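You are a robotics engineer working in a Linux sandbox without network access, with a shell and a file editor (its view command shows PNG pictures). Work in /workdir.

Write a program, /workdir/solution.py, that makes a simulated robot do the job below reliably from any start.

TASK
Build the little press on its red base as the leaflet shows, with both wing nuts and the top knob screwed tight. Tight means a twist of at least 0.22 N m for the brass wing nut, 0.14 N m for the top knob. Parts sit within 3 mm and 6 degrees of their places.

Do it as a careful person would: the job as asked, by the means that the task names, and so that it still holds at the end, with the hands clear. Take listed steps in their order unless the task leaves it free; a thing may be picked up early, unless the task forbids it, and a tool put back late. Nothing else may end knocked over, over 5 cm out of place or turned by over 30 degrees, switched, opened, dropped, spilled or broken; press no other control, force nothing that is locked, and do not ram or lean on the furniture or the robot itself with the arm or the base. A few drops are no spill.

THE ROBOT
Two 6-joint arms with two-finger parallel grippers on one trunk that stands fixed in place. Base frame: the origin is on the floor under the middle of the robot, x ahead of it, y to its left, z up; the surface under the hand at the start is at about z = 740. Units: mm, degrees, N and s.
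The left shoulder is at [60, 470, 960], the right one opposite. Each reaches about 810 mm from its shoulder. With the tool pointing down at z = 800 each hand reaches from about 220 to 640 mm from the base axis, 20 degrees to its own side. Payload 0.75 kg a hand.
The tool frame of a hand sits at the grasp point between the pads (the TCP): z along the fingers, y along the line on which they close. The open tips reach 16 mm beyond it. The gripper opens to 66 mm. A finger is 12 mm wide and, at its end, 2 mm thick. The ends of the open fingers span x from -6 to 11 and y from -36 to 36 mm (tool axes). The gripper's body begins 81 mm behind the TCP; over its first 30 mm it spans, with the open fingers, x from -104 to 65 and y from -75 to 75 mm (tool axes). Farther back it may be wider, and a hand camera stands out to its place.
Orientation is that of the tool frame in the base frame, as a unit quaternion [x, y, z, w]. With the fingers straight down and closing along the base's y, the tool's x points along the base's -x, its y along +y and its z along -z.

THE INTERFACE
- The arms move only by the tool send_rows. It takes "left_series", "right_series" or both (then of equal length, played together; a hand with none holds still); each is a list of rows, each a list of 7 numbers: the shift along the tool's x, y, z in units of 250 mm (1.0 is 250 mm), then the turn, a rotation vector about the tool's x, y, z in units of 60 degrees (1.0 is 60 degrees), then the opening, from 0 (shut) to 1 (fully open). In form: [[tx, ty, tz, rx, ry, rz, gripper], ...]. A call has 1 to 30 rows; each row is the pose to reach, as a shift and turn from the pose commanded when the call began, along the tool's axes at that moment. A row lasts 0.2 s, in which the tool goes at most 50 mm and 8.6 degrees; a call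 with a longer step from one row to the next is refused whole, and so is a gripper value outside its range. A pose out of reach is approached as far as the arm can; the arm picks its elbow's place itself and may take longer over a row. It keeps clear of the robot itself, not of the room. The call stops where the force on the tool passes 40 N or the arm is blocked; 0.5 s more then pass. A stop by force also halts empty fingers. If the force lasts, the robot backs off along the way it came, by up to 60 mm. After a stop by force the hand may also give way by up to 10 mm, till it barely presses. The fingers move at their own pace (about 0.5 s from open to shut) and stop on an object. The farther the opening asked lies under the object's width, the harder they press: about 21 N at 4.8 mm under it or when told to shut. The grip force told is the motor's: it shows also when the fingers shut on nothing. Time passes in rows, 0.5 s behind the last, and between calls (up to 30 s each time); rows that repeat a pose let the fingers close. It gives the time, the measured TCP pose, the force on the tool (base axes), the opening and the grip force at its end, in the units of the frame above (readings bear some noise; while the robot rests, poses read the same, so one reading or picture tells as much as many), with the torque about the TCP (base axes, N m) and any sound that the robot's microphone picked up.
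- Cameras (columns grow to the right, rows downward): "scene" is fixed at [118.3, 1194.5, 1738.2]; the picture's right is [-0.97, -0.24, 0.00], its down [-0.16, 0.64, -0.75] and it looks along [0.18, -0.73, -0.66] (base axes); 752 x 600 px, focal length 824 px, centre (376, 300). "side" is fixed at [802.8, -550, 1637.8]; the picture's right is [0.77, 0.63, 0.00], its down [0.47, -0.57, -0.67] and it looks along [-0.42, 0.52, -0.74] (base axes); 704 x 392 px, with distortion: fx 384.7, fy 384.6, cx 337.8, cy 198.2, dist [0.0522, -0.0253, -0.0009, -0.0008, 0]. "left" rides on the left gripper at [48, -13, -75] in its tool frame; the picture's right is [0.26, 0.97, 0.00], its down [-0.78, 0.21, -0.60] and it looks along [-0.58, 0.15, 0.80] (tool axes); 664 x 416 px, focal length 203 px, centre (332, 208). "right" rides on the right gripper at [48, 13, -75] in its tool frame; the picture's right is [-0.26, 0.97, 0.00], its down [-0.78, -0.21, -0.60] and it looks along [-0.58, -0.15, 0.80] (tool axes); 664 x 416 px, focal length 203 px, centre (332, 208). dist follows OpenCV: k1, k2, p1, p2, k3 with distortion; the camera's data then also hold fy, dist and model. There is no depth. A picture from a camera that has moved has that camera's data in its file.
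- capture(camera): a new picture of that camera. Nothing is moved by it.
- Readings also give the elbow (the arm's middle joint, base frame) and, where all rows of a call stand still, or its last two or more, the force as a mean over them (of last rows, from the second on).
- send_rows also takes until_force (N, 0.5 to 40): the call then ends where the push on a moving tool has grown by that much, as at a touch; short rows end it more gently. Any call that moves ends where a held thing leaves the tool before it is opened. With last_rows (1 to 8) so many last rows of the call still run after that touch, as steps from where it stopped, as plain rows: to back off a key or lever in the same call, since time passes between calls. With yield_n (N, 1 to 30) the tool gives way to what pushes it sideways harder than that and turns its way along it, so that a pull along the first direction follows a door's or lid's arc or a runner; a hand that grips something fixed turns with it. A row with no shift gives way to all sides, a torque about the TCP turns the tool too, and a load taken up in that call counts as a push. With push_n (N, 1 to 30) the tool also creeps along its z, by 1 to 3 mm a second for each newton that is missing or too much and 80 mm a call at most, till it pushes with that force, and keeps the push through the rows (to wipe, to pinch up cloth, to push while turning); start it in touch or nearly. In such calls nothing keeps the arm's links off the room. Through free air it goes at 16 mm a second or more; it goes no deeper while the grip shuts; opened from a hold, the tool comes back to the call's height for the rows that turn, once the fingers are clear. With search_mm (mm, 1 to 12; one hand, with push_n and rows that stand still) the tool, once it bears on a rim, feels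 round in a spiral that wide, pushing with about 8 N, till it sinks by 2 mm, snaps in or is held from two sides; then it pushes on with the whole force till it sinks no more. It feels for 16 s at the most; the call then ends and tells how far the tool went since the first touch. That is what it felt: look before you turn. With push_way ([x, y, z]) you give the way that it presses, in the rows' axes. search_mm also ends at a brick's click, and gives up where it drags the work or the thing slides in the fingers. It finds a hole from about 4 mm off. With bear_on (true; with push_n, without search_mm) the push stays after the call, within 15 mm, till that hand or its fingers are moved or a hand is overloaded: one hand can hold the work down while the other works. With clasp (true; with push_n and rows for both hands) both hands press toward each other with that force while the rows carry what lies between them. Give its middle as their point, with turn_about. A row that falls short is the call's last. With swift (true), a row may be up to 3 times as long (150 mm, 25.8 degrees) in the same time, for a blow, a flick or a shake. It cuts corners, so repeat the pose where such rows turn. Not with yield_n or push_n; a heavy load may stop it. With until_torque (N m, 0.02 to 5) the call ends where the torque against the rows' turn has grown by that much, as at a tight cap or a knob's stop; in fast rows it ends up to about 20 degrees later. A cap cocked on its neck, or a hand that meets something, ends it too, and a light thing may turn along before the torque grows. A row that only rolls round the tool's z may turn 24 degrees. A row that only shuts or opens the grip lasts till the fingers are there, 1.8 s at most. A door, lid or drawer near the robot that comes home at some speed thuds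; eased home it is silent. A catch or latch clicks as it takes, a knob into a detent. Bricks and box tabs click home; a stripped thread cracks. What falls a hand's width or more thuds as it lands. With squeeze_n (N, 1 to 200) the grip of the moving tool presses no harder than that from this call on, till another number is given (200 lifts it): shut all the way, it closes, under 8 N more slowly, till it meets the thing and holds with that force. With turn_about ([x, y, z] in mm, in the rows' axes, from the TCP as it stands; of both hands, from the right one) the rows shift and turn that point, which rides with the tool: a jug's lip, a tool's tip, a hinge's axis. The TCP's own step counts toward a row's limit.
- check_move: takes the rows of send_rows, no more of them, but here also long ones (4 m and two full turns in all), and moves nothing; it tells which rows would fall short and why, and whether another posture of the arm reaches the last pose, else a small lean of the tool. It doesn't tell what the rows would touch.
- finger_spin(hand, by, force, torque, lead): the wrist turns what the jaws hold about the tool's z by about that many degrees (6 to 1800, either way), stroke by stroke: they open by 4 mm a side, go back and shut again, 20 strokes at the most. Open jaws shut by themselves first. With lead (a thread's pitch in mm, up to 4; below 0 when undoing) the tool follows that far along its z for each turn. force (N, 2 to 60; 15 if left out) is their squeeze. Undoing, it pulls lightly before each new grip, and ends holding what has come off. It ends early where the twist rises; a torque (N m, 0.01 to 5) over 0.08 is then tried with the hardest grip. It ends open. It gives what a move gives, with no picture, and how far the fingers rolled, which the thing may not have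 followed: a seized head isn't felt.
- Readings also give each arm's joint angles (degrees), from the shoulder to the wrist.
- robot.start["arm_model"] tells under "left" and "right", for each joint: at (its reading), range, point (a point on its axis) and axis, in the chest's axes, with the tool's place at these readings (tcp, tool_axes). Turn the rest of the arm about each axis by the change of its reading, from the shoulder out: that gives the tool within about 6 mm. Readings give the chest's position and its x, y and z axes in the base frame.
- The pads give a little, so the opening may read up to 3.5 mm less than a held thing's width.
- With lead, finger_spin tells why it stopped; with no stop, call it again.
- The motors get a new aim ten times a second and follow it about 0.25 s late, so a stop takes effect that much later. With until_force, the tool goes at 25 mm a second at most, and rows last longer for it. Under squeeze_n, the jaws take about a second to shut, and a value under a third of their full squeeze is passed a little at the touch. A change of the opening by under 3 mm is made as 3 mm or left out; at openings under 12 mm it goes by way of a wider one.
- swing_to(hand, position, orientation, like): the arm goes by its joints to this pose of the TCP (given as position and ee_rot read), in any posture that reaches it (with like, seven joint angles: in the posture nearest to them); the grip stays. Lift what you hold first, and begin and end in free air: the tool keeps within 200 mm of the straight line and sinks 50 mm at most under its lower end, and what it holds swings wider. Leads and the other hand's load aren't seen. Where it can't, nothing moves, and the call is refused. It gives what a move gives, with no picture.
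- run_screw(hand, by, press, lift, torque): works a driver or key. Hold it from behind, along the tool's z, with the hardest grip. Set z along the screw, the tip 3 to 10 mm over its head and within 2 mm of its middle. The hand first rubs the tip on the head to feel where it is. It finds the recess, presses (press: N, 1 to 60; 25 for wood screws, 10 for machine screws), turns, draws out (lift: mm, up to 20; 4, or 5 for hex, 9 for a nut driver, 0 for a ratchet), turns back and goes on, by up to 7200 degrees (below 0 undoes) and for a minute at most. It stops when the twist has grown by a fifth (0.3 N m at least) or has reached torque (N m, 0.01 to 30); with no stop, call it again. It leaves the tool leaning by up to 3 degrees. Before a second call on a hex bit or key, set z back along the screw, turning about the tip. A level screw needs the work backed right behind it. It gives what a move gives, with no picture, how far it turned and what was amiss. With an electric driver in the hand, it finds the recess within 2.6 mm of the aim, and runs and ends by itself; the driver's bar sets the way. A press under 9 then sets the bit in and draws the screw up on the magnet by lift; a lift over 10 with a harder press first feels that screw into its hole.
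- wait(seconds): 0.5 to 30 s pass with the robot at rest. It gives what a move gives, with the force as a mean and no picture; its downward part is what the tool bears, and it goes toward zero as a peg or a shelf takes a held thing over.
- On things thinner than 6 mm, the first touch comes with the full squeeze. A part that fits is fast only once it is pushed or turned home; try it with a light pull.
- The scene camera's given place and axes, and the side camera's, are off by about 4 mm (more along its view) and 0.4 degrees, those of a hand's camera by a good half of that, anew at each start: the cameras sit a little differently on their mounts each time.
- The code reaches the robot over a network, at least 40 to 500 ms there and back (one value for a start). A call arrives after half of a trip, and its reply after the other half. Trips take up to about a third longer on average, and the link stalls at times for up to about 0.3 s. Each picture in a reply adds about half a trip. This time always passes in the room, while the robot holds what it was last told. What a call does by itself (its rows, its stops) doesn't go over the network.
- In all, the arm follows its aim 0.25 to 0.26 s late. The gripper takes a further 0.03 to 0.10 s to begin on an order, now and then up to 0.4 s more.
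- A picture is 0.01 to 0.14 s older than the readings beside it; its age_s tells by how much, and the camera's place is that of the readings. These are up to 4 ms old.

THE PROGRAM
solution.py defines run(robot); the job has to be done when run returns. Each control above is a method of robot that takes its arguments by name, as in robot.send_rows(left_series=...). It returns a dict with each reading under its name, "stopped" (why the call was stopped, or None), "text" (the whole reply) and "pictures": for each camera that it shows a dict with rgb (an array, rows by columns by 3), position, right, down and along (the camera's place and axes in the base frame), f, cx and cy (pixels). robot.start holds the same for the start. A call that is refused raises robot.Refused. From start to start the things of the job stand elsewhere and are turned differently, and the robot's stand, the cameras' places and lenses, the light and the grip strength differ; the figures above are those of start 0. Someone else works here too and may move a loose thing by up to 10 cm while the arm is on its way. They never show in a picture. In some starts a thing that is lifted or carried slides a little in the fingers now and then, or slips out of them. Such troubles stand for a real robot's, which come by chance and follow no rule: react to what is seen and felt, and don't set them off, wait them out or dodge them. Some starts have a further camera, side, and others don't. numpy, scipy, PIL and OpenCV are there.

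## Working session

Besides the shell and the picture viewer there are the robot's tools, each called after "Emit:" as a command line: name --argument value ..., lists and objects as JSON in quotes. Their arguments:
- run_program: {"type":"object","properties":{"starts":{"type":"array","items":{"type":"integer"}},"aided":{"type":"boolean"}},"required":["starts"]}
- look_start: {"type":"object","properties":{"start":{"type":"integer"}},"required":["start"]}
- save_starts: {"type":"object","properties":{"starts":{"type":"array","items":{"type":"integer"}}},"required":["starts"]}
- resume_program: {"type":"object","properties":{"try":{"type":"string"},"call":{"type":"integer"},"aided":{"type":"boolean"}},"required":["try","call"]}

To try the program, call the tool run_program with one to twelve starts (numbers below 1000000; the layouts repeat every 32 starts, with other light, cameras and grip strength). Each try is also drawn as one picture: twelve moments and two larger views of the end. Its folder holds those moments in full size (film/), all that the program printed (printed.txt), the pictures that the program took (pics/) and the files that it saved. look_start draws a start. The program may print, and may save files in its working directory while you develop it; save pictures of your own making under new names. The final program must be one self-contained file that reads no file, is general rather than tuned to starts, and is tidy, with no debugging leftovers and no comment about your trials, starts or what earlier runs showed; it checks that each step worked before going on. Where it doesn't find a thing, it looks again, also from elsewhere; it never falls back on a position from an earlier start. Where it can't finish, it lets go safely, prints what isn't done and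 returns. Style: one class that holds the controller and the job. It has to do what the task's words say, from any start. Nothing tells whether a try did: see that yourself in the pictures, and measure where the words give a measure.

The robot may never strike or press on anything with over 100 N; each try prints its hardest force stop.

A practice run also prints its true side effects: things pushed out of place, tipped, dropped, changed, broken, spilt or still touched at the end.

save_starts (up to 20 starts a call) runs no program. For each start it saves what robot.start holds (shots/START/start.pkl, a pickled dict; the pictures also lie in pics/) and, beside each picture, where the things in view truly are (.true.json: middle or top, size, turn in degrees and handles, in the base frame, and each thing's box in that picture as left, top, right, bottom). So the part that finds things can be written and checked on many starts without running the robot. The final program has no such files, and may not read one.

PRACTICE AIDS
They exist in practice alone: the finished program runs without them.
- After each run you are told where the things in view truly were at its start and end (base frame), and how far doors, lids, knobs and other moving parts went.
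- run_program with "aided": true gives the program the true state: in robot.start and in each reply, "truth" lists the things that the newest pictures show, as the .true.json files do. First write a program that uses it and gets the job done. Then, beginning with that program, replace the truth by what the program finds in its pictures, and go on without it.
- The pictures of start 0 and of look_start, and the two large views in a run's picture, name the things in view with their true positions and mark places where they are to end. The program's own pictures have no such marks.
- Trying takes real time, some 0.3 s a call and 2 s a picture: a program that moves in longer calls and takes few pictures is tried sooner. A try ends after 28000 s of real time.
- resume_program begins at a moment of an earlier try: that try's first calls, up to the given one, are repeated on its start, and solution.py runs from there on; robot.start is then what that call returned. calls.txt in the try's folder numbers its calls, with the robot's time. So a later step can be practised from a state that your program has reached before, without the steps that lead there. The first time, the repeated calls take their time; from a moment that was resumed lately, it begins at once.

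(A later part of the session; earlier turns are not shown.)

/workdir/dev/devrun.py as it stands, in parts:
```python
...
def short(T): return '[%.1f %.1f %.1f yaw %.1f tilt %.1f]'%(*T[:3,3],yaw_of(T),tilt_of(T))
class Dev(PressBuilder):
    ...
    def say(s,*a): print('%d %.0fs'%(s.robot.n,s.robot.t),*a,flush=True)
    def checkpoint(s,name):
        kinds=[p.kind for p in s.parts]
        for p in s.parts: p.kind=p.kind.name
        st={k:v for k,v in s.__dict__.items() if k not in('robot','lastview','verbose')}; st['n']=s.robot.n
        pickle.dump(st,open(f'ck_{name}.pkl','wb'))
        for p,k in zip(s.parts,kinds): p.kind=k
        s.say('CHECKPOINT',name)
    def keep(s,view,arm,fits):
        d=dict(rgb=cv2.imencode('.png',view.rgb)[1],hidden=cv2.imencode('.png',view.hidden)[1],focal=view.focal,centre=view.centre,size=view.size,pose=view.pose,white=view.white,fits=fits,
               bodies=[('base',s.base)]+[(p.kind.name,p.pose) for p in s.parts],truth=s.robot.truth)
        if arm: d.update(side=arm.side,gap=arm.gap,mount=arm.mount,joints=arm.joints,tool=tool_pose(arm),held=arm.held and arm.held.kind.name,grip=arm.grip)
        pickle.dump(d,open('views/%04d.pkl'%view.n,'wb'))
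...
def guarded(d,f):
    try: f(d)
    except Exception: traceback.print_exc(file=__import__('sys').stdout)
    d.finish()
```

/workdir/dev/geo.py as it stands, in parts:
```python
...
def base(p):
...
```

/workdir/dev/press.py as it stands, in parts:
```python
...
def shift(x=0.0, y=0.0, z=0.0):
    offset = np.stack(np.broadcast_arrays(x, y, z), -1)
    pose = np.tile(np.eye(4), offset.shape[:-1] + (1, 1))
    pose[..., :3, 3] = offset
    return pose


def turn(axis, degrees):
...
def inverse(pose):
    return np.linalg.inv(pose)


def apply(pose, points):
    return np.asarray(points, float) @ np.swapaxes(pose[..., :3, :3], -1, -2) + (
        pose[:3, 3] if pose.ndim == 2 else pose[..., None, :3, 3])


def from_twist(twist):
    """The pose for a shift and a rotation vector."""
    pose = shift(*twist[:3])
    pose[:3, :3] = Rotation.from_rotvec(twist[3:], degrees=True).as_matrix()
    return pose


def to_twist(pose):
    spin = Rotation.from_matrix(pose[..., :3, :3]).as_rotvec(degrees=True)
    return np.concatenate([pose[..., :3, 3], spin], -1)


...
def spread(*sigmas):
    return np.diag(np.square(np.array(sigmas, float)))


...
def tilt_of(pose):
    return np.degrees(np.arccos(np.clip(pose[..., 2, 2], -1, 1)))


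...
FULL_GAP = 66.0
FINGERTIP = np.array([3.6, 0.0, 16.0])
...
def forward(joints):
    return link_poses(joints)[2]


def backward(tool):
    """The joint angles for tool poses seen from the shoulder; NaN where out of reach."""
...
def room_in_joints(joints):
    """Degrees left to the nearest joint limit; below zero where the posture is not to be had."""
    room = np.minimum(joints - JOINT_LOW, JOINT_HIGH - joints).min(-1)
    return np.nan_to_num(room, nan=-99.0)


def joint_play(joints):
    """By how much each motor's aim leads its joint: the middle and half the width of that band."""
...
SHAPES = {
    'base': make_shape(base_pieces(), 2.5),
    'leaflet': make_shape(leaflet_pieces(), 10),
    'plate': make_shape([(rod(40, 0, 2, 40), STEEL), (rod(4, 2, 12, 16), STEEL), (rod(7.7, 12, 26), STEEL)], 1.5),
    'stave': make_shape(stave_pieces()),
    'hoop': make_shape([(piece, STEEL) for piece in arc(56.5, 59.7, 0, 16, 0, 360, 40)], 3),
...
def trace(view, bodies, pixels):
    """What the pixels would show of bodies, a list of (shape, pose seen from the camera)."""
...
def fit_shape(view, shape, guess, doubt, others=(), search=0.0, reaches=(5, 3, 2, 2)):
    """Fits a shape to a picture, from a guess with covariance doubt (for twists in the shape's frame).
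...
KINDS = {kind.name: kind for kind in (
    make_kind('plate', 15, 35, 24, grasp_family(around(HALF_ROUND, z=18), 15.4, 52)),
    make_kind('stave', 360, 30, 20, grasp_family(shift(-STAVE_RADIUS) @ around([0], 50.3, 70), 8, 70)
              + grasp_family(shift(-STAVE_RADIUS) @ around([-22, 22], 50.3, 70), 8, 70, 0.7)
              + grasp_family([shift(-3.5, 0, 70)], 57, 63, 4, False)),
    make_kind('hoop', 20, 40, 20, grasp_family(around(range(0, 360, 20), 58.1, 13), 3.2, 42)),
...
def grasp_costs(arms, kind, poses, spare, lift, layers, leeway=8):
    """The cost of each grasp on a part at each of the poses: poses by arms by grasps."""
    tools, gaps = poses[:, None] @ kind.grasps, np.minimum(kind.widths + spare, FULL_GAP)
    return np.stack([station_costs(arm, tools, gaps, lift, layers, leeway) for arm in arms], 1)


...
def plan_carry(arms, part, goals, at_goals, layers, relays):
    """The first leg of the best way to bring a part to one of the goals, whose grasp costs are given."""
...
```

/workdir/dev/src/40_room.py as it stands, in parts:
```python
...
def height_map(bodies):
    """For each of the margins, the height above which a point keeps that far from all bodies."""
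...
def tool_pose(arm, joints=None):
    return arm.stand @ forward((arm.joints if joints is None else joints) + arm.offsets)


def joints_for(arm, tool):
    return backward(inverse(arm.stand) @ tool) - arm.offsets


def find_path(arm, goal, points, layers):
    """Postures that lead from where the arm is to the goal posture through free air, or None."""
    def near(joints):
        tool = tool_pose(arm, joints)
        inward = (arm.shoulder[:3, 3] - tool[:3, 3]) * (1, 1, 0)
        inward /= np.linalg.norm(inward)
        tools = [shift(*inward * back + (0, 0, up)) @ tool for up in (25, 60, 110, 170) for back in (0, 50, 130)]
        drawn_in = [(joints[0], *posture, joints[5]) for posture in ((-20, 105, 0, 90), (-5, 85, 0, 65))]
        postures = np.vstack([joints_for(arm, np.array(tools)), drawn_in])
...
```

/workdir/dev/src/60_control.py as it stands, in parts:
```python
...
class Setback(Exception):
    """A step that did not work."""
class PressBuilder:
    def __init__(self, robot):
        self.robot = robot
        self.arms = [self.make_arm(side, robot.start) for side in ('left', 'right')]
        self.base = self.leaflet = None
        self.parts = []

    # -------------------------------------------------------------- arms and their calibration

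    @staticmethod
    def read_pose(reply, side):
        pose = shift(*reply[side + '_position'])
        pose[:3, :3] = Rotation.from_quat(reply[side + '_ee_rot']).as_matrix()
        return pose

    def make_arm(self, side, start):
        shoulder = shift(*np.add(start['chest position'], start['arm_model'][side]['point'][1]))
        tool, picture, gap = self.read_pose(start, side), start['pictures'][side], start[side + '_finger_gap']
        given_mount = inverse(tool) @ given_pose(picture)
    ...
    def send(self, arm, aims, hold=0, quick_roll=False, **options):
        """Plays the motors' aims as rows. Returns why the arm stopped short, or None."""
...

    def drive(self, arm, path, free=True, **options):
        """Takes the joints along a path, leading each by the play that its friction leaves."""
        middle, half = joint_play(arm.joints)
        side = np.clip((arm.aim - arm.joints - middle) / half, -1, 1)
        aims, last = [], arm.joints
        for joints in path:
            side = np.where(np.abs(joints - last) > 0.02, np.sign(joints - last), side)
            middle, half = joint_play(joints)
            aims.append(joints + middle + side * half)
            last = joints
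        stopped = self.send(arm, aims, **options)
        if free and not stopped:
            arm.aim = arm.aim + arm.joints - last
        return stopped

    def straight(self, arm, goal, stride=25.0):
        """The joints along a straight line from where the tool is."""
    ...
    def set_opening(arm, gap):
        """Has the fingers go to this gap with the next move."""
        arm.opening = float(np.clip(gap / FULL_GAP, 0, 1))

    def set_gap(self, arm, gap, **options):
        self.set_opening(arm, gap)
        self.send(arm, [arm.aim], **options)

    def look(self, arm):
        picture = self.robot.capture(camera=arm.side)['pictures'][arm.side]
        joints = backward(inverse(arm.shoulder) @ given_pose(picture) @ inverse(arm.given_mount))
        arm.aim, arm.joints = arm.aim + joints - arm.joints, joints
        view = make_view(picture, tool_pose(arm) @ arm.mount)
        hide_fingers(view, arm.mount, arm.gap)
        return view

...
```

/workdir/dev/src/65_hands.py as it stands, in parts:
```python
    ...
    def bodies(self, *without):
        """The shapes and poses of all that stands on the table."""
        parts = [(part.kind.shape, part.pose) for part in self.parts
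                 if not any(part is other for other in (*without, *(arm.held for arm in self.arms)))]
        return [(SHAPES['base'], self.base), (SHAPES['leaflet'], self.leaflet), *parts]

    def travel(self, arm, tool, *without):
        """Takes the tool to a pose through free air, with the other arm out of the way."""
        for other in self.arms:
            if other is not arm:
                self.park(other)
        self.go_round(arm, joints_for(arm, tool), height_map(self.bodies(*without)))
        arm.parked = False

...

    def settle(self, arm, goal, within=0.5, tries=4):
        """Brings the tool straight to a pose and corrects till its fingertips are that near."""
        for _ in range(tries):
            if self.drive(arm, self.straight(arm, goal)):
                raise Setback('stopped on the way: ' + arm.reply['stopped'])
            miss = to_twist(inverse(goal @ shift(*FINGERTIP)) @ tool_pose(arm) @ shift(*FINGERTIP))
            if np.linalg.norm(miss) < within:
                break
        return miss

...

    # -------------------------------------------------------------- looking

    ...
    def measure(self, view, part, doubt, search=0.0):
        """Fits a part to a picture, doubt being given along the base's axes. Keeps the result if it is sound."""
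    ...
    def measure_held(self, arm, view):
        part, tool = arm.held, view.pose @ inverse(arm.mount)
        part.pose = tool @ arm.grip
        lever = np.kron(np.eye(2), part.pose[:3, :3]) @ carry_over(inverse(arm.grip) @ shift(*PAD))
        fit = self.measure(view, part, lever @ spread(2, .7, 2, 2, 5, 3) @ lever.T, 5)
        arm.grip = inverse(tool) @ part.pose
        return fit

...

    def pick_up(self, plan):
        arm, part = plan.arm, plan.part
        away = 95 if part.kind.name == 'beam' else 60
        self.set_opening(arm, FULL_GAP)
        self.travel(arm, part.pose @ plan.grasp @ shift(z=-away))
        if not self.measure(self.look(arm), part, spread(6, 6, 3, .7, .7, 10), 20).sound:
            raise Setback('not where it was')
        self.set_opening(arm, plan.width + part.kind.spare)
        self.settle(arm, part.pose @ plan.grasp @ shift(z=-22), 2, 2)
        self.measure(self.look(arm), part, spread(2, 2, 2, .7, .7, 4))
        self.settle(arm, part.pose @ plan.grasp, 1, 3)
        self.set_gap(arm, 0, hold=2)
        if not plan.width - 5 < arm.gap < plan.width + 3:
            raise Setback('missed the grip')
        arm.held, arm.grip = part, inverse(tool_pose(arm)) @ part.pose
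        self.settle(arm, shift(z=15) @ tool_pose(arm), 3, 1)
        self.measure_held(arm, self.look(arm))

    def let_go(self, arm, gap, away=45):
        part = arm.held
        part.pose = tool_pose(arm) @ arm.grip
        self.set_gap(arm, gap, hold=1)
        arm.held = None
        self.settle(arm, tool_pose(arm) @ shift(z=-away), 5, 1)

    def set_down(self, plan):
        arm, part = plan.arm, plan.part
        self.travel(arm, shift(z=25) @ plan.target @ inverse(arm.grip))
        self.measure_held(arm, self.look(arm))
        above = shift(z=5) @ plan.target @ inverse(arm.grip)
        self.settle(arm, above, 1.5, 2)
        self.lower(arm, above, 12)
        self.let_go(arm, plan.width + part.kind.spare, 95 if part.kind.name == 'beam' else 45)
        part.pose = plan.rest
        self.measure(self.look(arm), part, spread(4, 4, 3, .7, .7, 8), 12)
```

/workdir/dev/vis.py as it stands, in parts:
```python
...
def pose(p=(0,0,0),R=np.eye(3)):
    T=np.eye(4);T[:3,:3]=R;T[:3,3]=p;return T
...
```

```bash
cd /workdir/dev
python3 - <<'E'
p='/workdir/dev/src/65_hands.py'; s=open(p).read()
a=s.index("    def settle("); b=s.index("    # -------------------------------------------------------------- looking")
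s=s[:a]+'''    def slide(self, arm, *goals, **options):
        """Takes the tool through poses along straight lines."""
        path = [arm.joints]
        for goal in goals:
            path += list(straight(arm, tool_pose(arm, path[-1]), goal))
        if self.drive(arm, path[1:], **options):
            raise Setback('stopped on the way: ' + arm.reply['stopped'])

    def nudge(self, arm, ways, spin=np.zeros(3), point=FINGERTIP):
        """Shifts the aim by each of the ways in turn, and turns it about a point of the tool."""
        aim = forward(arm.aim)
        pivot = apply(aim, point)
        turned = from_twist(np.r_[pivot, spin]) @ shift(*-pivot) @ aim
        aims = backward(shift(*np.reshape(ways, (-1, 3)).T) @ turned)
        if np.isnan(aims).any():
            raise Setback('out of reach')
        if self.send(arm, aims):
            raise Setback('stopped on the way: ' + arm.reply['stopped'])

    @staticmethod
    def miss(arm, goal, point):
        tool = tool_pose(arm)
        return apply(goal, point) - apply(tool, point), to_twist(goal @ inverse(tool))[3:]

    def settle(self, arm, goal, within, point=FINGERTIP, tries=6):
        """Brings the tool to a pose from above, till a point of it is that near sideways."""
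        for _ in range(tries):
            way, spin = self.miss(arm, goal, point)
            if np.hypot(*way[:2]) < within and -within - 0.6 < way[2] < within + 1.5 and np.linalg.norm(spin) < within + 0.3:
                break
            if way[2] > 4 or np.hypot(*way[:2]) > 6 or way[2] < -10 or np.linalg.norm(spin) > 3:
                self.slide(arm, *[shift(z=up) @ goal for up in ((12, 4) if way[2] > -8 else (4,))])
            else:
                self.nudge(arm, (*0.8 * way[:2], min(0.7 * way[2], 0)), 0.6 * spin, point)

    def lower(self, arm, goal, point, entry, slack=0.0):
        """Lowers the tool till it bears on something, steering while it is higher over goal than entry.

        Returns how high over goal it stays.
        """
        way, spin = self.miss(arm, goal, point)
        while way[2] < 6 and slack < (4 if arm.reply[arm.side + '_contact_force'][2] > 7.5 else 9):
            gain, before = 0.6 * (-way[2] > entry + 1), way[2]
            self.nudge(arm, (*gain * way[:2], -2.5), gain * spin, point)
            way, spin = self.miss(arm, goal, point)
            slack = max(slack + 2.5 + before - way[2], 0)
        return -way[2]

    def wiggle(self, arm, radius, twist=0.0, point=FINGERTIP):
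        angles = np.arange(1, 17) * np.pi / 4
        radii = radius * np.minimum(1, np.linspace(0.4, 1.4, 16))
        self.nudge(arm, np.vstack([np.c_[radii * np.cos(angles), radii * np.sin(angles), 0 * angles], np.zeros(3)]))

'''+s[b:]
a=s.index("    def pick_up(")
s=s[:a]+'''    def pick_up(self, plan):
        arm, part = plan.arm, plan.part
        away = 95 if part.kind.name == 'beam' else 60
        self.set_opening(arm, FULL_GAP)
        self.travel(arm, part.pose @ plan.grasp @ shift(z=-away))
        if not self.measure(self.look(arm), part, spread(6, 6, 3, .7, .7, 10), 20).sound:
            raise Setback('not where it was')
        self.set_opening(arm, plan.width + part.kind.spare)
        self.slide(arm, part.pose @ plan.grasp @ shift(z=-25))
        self.measure(self.look(arm), part, spread(2, 2, 2, .7, .7, 4))
        self.settle(arm, part.pose @ plan.grasp, 1.0)
        self.set_gap(arm, 0, hold=2)
        if not plan.width - 5 < arm.gap < plan.width + 3:
            raise Setback('missed the grip')
        arm.held, arm.grip = part, inverse(tool_pose(arm)) @ part.pose
        self.slide(arm, shift(z=18) @ tool_pose(arm))
        self.measure_held(arm, self.look(arm))

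    def let_go(self, arm, gap, away=45):
        part = arm.held
        part.pose = tool_pose(arm) @ arm.grip
        self.drive(arm, [arm.joints], ease=True)
        self.set_gap(arm, gap, hold=1)
        arm.held = None
        self.slide(arm, tool_pose(arm) @ shift(z=-away))

    def set_down(self, plan):
        arm, part = plan.arm, plan.part
        self.travel(arm, shift(z=25) @ plan.target @ inverse(arm.grip))
        self.measure_held(arm, self.look(arm))
        goal = plan.target @ inverse(arm.grip)
        self.slide(arm, shift(z=6) @ goal)
        self.lower(arm, goal, arm.grip[:3, 3], 3)
        self.let_go(arm, plan.width + part.kind.spare, 95 if part.kind.name == 'beam' else 45)
        part.pose = plan.rest
        self.measure(self.look(arm), part, spread(4, 4, 3, .7, .7, 8), 12)

    def sight_place(self, arm, target):
        """Looks at the held part and at the base. Returns the tool pose that puts the part at target."""
        view = self.look(arm)
        self.measure_held(arm, view)
        others = self.bodies()[2:] + [(arm.held.kind.shape, arm.held.pose)]
        fit = fit_shape(view, SHAPES['base'], self.base, spread(.7, .7, .7, .15, .15, .15), others, reaches=(3, 2, 2))
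        self.note(view, fit)
        if fit.quality > 0.3:
            target = fit.pose @ inverse(self.base) @ target
        return target @ inverse(arm.grip)

    def note(self, view, fit):
        pass

    def bring_in(self, plan, entry, foot):
        """Lowers a held part into its place, which it enters at that height with its point foot."""
        arm = plan.arm
        self.travel(arm, shift(z=plan.part.kind.lift) @ plan.target @ inverse(arm.grip))
        for attempt in range(4):
            goal = self.sight_place(arm, plan.target)
            self.slide(arm, *[shift(z=entry + up) @ goal for up in (20, 11)])
            goal = self.sight_place(arm, plan.target)
            point = apply(arm.grip, foot)
            self.settle(arm, shift(z=entry + 6) @ goal, 0.8, point, 3)
            left = self.lower(arm, goal, point, entry)
            for radius in (2, 3.5):
                if left > 2.5:
                    self.wiggle(arm, radius)
                    left = self.lower(arm, goal, point, -99 if False else 99, 2)
            if left < 2.5:
                return
            self.slide(arm, shift(z=entry + 12) @ goal)
        raise Setback('does not go in')

'''
open(p,'w').write(s)
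p='/workdir/dev/src/60_control.py'; s=open(p).read()
a=s.index("    def drive("); b=s.index("    @staticmethod\n    def set_opening")
s=s[:a]+'''    def drive(self, arm, path, free=True, ease=False, **options):
        """Takes the joints along a path, leading each by the play that its friction leaves.

        With ease the motors end in the middle of their play, so that the tool pushes on nothing.
        """
        middle, half = joint_play(arm.joints)
        side = np.clip((arm.aim - arm.joints - middle) / half, -1, 1)
        aims, last = [], arm.joints
        for joints in path:
            side = np.clip(side + 4 * (joints - last), -1, 1)
            middle, half = joint_play(joints)
            aims.append(joints + middle + side * half * (not ease))
            last = joints
        stopped = self.send(arm, aims, **options)
        if free and not stopped and not ease:
            arm.aim = arm.aim + 0.4 * (arm.joints - last)
        return stopped

'''+s[b:]
s=s.replace("        arm.aim, arm.joints = arm.aim + joints - arm.joints, joints\n","        arm.joints = joints\n")
open(p,'w').write(s)
p='/workdir/dev/src/40_room.py'; s=open(p).read()
s=s.replace('''def find_path(''','''def straight(arm, start, goal):
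    """The postures along a straight line between two tool poses."""
    way, spin = goal[:3, 3] - start[:3, 3], to_twist(inverse(start) @ goal)[3:]
    count = int(max(np.linalg.norm(way) / 25, np.linalg.norm(spin) / 7)) + 1
    poses = [shift(*way * k) @ start @ from_twist(np.r_[0, 0, 0, spin * k]) for k in np.arange(1, count + 1) / count]
    path = joints_for(arm, np.array(poses))
    if room_in_joints(path).min() < -14:
        raise Setback('out of reach')
    return path


def find_path(''')
open(p,'w').write(s)
p='/workdir/dev/devrun.py'; s=open(p).read()
a=s.index("    def settle("); b=s.index("    def set_gap")
s=s[:a]+'''    def settle(s,arm,goal,within,point=FINGERTIP,tries=6):
        n=s.robot.n; super().settle(arm,goal,within,point,tries)
        if s.verbose>1: s.say('  settle',s.robot.n-n,*[m.round(1) for m in s.miss(arm,goal,point)])
    def lower(s,arm,goal,point,entry,slack=0.):
        s.trace=(goal,point,[]); r=super().lower(arm,goal,point,entry,slack)
        if s.verbose>1: s.say('  lower',' '.join(s.trace[2]))
        s.trace=None; return r
    def nudge(s,arm,*a,**k):
        super().nudge(arm,*a,**k)
        if getattr(s,'trace',None): s.trace[2].append('(%.1f %.1f %.1f|%.0f)'%(*-s.miss(arm,*s.trace[:2])[0],arm.reply[arm.side+'_contact_force'][2]))
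    def wiggle(s,arm,*a,**k):
        z=tool_pose(arm)[2,3]; super().wiggle(arm,*a,**k); s.say('  wiggle sank %.1f'%(z-tool_pose(arm)[2,3]))
    def note(s,view,f):
        view.fits.append(('base',s.base,f.pose,f.quality)); s.keep(view,view.arm,view.fits)
        s.say('  base q%.2f w%d'%(f.quality,f.weight),to_twist(inverse(s.base)@f.pose).round(1))
    def plan_for(s,name,places,relays=True):
        kind=KINDS[name]; layers=height_map([b for b in s.bodies(*[p for p in s.parts if not p.placed])])
        place=max(places,key=lambda p:grasp_costs(s.arms,kind,p@kind.turns,8,kind.lift,layers,3.5).min()); goals=place@kind.turns; plans=[]
        for part in s.parts:
            if part.kind is kind and not part.placed:
                layers=height_map(s.bodies(part)); plans.append(plan_carry(s.arms,part,goals,grasp_costs(s.arms,kind,goals,8,kind.lift,layers,3.5),layers,relays))
        p=min(plans,key=lambda p:p.cost); p.place=place
        s.say('PLAN',name,p.arm.side,'cost %.1f'%p.cost,'final',p.final,'lean %d %d'%(180-tilt_of(p.part.pose@p.grasp),180-tilt_of(p.target@p.grasp)),short(p.part.pose),'->',short(p.target))
        return p
'''+s[b:]
open(p,'w').write(s)
E
./build.sh; cat > ../solution.py <<'E'
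import sys; sys.path.insert(0,'/workdir/dev')
from devrun import *
def job(d):
    d.verbose=2
    plan=d.plan_for('plate',[d.base@shift(z=15.5)]); d.pick_up(plan); d.bring_in(plan,5,(0,0,0)); d.let_go(plan.arm,30); plan.part.placed=True
    d.measure(d.look(plan.arm),plan.part,spread(2,2,2,1,1,.1)); d.checkpoint('plate')
    places=[d.base@turn(Z,72*k)@shift(50,0,13) for k in range(5)]
    while places:
        plan=d.plan_for('stave',places); d.pick_up(plan)
        if not plan.final: d.set_down(plan); continue
        d.bring_in(plan,8.5,(0,0,0)); d.let_go(plan.arm,17); plan.part.placed=True; places=[p for p in places if p is not plan.place]
        d.measure(d.look(plan.arm),plan.part,spread(2,2,2,2,2,2)); d.checkpoint('stave%d'%(5-len(places)))
def run(robot): guarded(Dev(robot,'007_start0/ck_cal'),job)
E
```

```text
(no output)
```

Emit:
resume_program --try "007_start0" --call 26 --aided true

```text
start 0: the program ran to its end; ended at 159 s after 70 calls; force stops 0; side effects: press panel1 is still touched; picture: runs/011_start0/film.png
truly, at the start (base frame, mm): drain plate middle [471.0, 288.0, 753.0], turned -15.0 degrees; stave panel middle [270.0, 28.0, 780.0], turned -128.0 degrees; stave panel middle [517.0, 142.0, 780.0], turned -66.0 degrees; stave panel middle [296.0, 545.0, 780.0], turned 10.0 degrees; stave panel middle [285.0, 105.0, 780.0], turned -111.0 degrees; stave panel middle [258.0, 379.0, 780.0], turned 150.0 degrees; press hoop middle [361.0, -326.0, 748.0], turned -128.0 degrees; press beam middle [602.0, -274.0, 797.0], turned -86.0 degrees; hand wheel middle [476.0, -106.0, 746.0], turned 157.0 degrees; brass wing nut middle [377.0, -133.0, 749.0], turned 135.0 degrees; brass wing nut middle [549.0, 5.0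, 749.0], turned -129.0 degrees; top knob middle [515.0, -244.0, 751.0], turned 50.0 degrees
truly, at the end (base frame, mm): drain plate middle [410.0, 50.0, 767.0], turned -1.0 degrees; stave panel middle [425.0, 5.0, 794.0], turned -74.0 degrees; stave panel middle [517.0, 143.0, 780.0], turned -67.0 degrees; stave panel middle [296.0, 545.0, 780.0], turned 10.0 degrees; stave panel middle [285.0, 105.0, 780.0], turned -111.0 degrees; stave panel middle [258.0, 379.0, 780.0], turned 150.0 degrees; press hoop middle [361.0, -326.0, 748.0], turned -128.0 degrees; press beam middle [602.0, -274.0, 797.0], turned -86.0 degrees; hand wheel middle [476.0, -106.0, 746.0], turned 157.0 degrees; brass wing nut middle [377.0, -133.0, 749.0], turned 135.0 degrees; brass wing nut middle [549.0, 5.0, 749.0], turned -129.0 degrees; top knob middle [515.0, -244.0, 751.0], turned 50.0 degrees; leaflet middle [762.0, 95.0, 873.0], turned -96.0 degrees
e q0.86 w124 [410.1 56.5 756.2 yaw -1.0 tilt 0.3] moved [-1.2  1.3 -1.6  0.3  0.   0. ] true [410  50 767] y-1 t0 z[754 781]
53 102s CHECKPOINT plate
53 102s PLAN stave right cost 2.4 final True lean 10 10 [270.0 28.0 740.0 yaw -128.0 tilt 0.0] -> [425.6 7.7 753.0 yaw -72.0 tilt 0.0]
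56 115s   fit stave q0.50 w85 [268.0 30.0 739.9 yaw -126.8 tilt 0.3] moved [-0.3 -2.7 -0.1 -0.1  0.3  1.2] true [270  28 780] y-128 t0 z[740 820]
58 117s   fit stave q0.48 w87 [268.5 29.4 740.0 yaw -127.7 tilt 0.2] moved [ 0.2  0.7  0.1 -0.1 -0.3 -0.9] true [270  28 780] y-128 t0 z[740 820]
61 119s   settle 3 [0.4 0.5 0.8] [-0.2 -0.1  0.1]
62 120s   gap 0 -> 8.1 force 21.2
64 121s   fit stave q0.36 w43 [268.3 25.0 757.4 yaw -125.1 tilt 0.9] moved [ 1.2  1.1 -0.1  1.  -0.1  2.6] true [269  24 798] y-129 t1 z[757 838]
66 125s   fit stave q0.35 w45 [426.7 4.8 785.4 yaw -72.0 tilt 0.4] moved [0.1 0.4 0.2 0.2 0.  0.5] true [425   2 825] y-77 t1 z[784 865]
66 125s   base q0.63 w333 [ 0.5 -0.8  0.5  0.  -0.   0.1]
68 127s   fit stave q0.37 w44 [425.0 5.4 771.8 yaw -72.1 tilt 0.3] moved [ 0.3  0.4  0.2  0.1 -0.3 -0.1] true [423   3 811] y-76 t1 z[770 852]
68 127s   base q0.63 w326 [ 0.5 -0.7  0.4  0.1 -0.   0.1]
71 129s   settle 3 [ 0.5 -0.6  3.8] [ 0.2  0.1 -0.1]
79 136s   lower (-0.2 1.2 10.3|2) (0.7 0.8 6.2|4) (0.8 1.0 6.1|5) (2.3 1.5 4.9|6) (2.9 1.8 4.2|6) (3.3 2.2 3.8|6) (4.6 2.7 1.9|7) (4.8 2.9 1.8|10)
81 138s   gap 17 -> 17.4 force 0.0
83 139s   fit stave q0.31 w77 [429.9 10.2 755.6 yaw -70.7 tilt 2.4] moved [-0.6 -0.9  0.4  0.9  0.7  1.1] true [425   5 794] y-74 t0 z[754 834]
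83 139s CHECKPOINT stave1
83 139s PLAN stave left cost 0.0 final True lean 0 0 [517.0 142.0 740.0 yaw -66.0 tilt 0.0] -> [460.1 55.2 753.0 yaw 0.0 tilt 0.0]
87 152s   fit stave q0.59 w100 [518.2 144.7 741.1 yaw -65.9 tilt 0.1] moved [-2.   2.3  1.1  0.   0.1  0.1] true [517 142 780] y-66 t0 z[740 820]
89 153s   fit stave q0.56 w98 [518.2 144.2 741.4 yaw -66.4 tilt 0.1] moved [ 0.5 -0.2  0.2  0.  -0.1 -0.6] true [517 142 780] y-66 t0 z[740 820]
95 158s   settle 6 [ 0.6 -0.5  9.5] [-0.2 -0.2  0.3]
96 159s   gap 0 -> 11.1 force 21.2
Traceback (most recent call last):
  File "/workdir/dev/devrun.py", line 106, in guarded
    try: f(d)
         ~^^^
  File "solution.py", line 9, in job
    plan=d.plan_for('stave',places); d.pick_up(plan)
                                     ~~~~~~~~~^^^^^^
  File "/workdir/dev/press.py", line 1010, in pick_up
    raise Setback('missed the grip')
press.Setback: missed the grip
```

```bash
cd /workdir; cut -c1-230 runs/011_start0/printed.txt
```

```text
26 0s PLAN plate left cost 0.0 final True lean 0 0 [471.0 288.0 740.0 yaw -15.0 tilt 0.0] -> [410.1 55.2 755.5 yaw 0.0 tilt 0.0]
28 77s   fit plate q0.35 w196 [477.1 296.0 732.7 yaw -15.0 tilt 0.4] moved [ 3.9  9.3 -7.3  0.3 -0.2 -0. ] true [471 288 753] y-15 t0 z[740 767]
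30 78s   fit plate q0.33 w178 [476.7 296.0 731.7 yaw -14.6 tilt 0.5] moved [-0.5 -0.  -1.   0.2 -0.1  0.4] true [471 288 753] y-15 t0 z[740 767]
33 80s   settle 3 [-0.2 -0.7  0.1] [-0.2  0.1 -0.3]
34 82s   gap 0 -> 15.2 force 21.3
36 83s   fit plate q0.60 w139 [473.6 294.8 752.8 yaw -14.1 tilt 7.3] moved [ 0.2 -3.3  5.4  6.9  0.1  0.7] true [472 289 769] y-15 t0 z[755 783]
38 87s   fit plate q0.64 w136 [408.7 54.2 792.3 yaw -0.6 tilt 1.9] moved [-0.2  0.4  1.3  1.6 -0.1 -0.4] true [409  49 808] y-1 t7 z[790 826]
38 87s   base q0.57 w284 [ 0.   0.1 -0.3 -0.  -0.  -0.1]
40 88s   fit plate q0.64 w137 [411.6 57.1 771.0 yaw -0.0 tilt 0.7] moved [ 0.1 -0.  -0.2 -0.2 -0.6 -0. ] true [412  53 787] y0 t9 z[767 806]
40 88s   base q0.43 w306 [-0.1  0.2 -0.1 -0.  -0.1 -0.1]
43 91s   settle 3 [ 0.6 -1.7  2.8] [-0.3 -0.  -0.2]
47 94s   lower (-2.5 0.7 5.5|2) (-1.7 0.8 4.8|4) (0.4 0.5 3.2|6) (1.0 0.2 3.0|9)
48 98s   wiggle sank 0.5
49 99s   lower (1.3 -0.2 2.4|10)
51 101s   gap 30 -> 30.0 force 0.1
53 102s   fit plate q0.86 w124 [410.1 56.5 756.2 yaw -1.0 tilt 0.3] moved [-1.2  1.3 -1.6  0.3  0.   0. ] true [410  50 767] y-1 t0 z[754 781]
53 102s CHECKPOINT plate
53 102s PLAN stave right cost 2.4 final True lean 10 10 [270.0 28.0 740.0 yaw -128.0 tilt 0.0] -> [425.6 7.7 753.0 yaw -72.0 tilt 0.0]
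56 115s   fit stave q0.50 w85 [268.0 30.0 739.9 yaw -126.8 tilt 0.3] moved [-0.3 -2.7 -0.1 -0.1  0.3  1.2] true [270  28 780] y-128 t0 z[740 820]
58 117s   fit stave q0.48 w87 [268.5 29.4 740.0 yaw -127.7 tilt 0.2] moved [ 0.2  0.7  0.1 -0.1 -0.3 -0.9] true [270  28 780] y-128 t0 z[740 820]
61 119s   settle 3 [0.4 0.5 0.8] [-0.2 -0.1  0.1]
62 120s   gap 0 -> 8.1 force 21.2
64 121s   fit stave q0.36 w43 [268.3 25.0 757.4 yaw -125.1 tilt 0.9] moved [ 1.2  1.1 -0.1  1.  -0.1  2.6] true [269  24 798] y-129 t1 z[757 838]
66 125s   fit stave q0.35 w45 [426.7 4.8 785.4 yaw -72.0 tilt 0.4] moved [0.1 0.4 0.2 0.2 0.  0.5] true [425   2 825] y-77 t1 z[784 865]
66 125s   base q0.63 w333 [ 0.5 -0.8  0.5  0.  -0.   0.1]
68 127s   fit stave q0.37 w44 [425.0 5.4 771.8 yaw -72.1 tilt 0.3] moved [ 0.3  0.4  0.2  0.1 -0.3 -0.1] true [423   3 811] y-76 t1 z[770 852]
68 127s   base q0.63 w326 [ 0.5 -0.7  0.4  0.1 -0.   0.1]
71 129s   settle 3 [ 0.5 -0.6  3.8] [ 0.2  0.1 -0.1]
79 136s   lower (-0.2 1.2 10.3|2) (0.7 0.8 6.2|4) (0.8 1.0 6.1|5) (2.3 1.5 4.9|6) (2.9 1.8 4.2|6) (3.3 2.2 3.8|6) (4.6 2.7 1.9|7) (4.8 2.9 1.8|10)
81 138s   gap 17 -> 17.4 force 0.0
83 139s   fit stave q0.31 w77 [429.9 10.2 755.6 yaw -70.7 tilt 2.4] moved [-0.6 -0.9  0.4  0.9  0.7  1.1] true [425   5 794] y-74 t0 z[754 834]
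83 139s CHECKPOINT stave1
83 139s PLAN stave left cost 0.0 final True lean 0 0 [517.0 142.0 740.0 yaw -66.0 tilt 0.0] -> [460.1 55.2 753.0 yaw 0.0 tilt 0.0]
87 152s   fit stave q0.59 w100 [518.2 144.7 741.1 yaw -65.9 tilt 0.1] moved [-2.   2.3  1.1  0.   0.1  0.1] true [517 142 780] y-66 t0 z[740 820]
89 153s   fit stave q0.56 w98 [518.2 144.2 741.4 yaw -66.4 tilt 0.1] moved [ 0.5 -0.2  0.2  0.  -0.1 -0.6] true [517 142 780] y-66 t0 z[740 820]
95 158s   settle 6 [ 0.6 -0.5  9.5] [-0.2 -0.2  0.3]
96 159s   gap 0 -> 11.1 force 21.2
Traceback (most recent call last):
  File "/workdir/dev/devrun.py", line 106, in guarded
    try: f(d)
         ~^^^
  File "solution.py", line 9, in job
    plan=d.plan_for('stave',places); d.pick_up(plan)
                                     ~~~~~~~~~^^^^^^
  File "/workdir/dev/press.py", line 1010, in pick_up
    raise Setback('missed the grip')
press.Setback: missed the grip
```

```bash
cd /workdir; ls; ls dev dev/src runs; wc -l dev/src/*.py
```

```text
dev
pics
runs
shots
solution.py
start0
view
dev:
__pycache__
a.txt
b.txt
bases.pkl
build.sh
common.py
dbg.py
devrun.py
e1.py
err0.pkl
errfit.py
fing.py
geo.py
jl.py
joint.py
kin.py
lib0.py
press.py
show.py
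src
t1.py
t10.py
t11.py
t12.py
t13.py
t14.py
t15.py
t16.py
t17.py
t18.py
t19.py
t2.py
t3.py
t4.py
t5.py
t6.py
t7.py
t8.py
t9.py
vis.py

dev/src:
10_head.py
20_shapes.py
30_vision.py
35_find.py
40_room.py
50_plan.py
60_control.py
65_hands.py

runs:
003_start5
004_start0
005_start0
006_start0
006_start11
006_start14
006_start5
007_start0
008_start0
009_start0
010_start0
011_start0
  153 dev/src/10_head.py
  136 dev/src/20_shapes.py
  200 dev/src/30_vision.py
   16 dev/src/35_find.py
  121 dev/src/40_room.py
  110 dev/src/50_plan.py
  132 dev/src/60_control.py
  199 dev/src/65_hands.py
 1067 total
```

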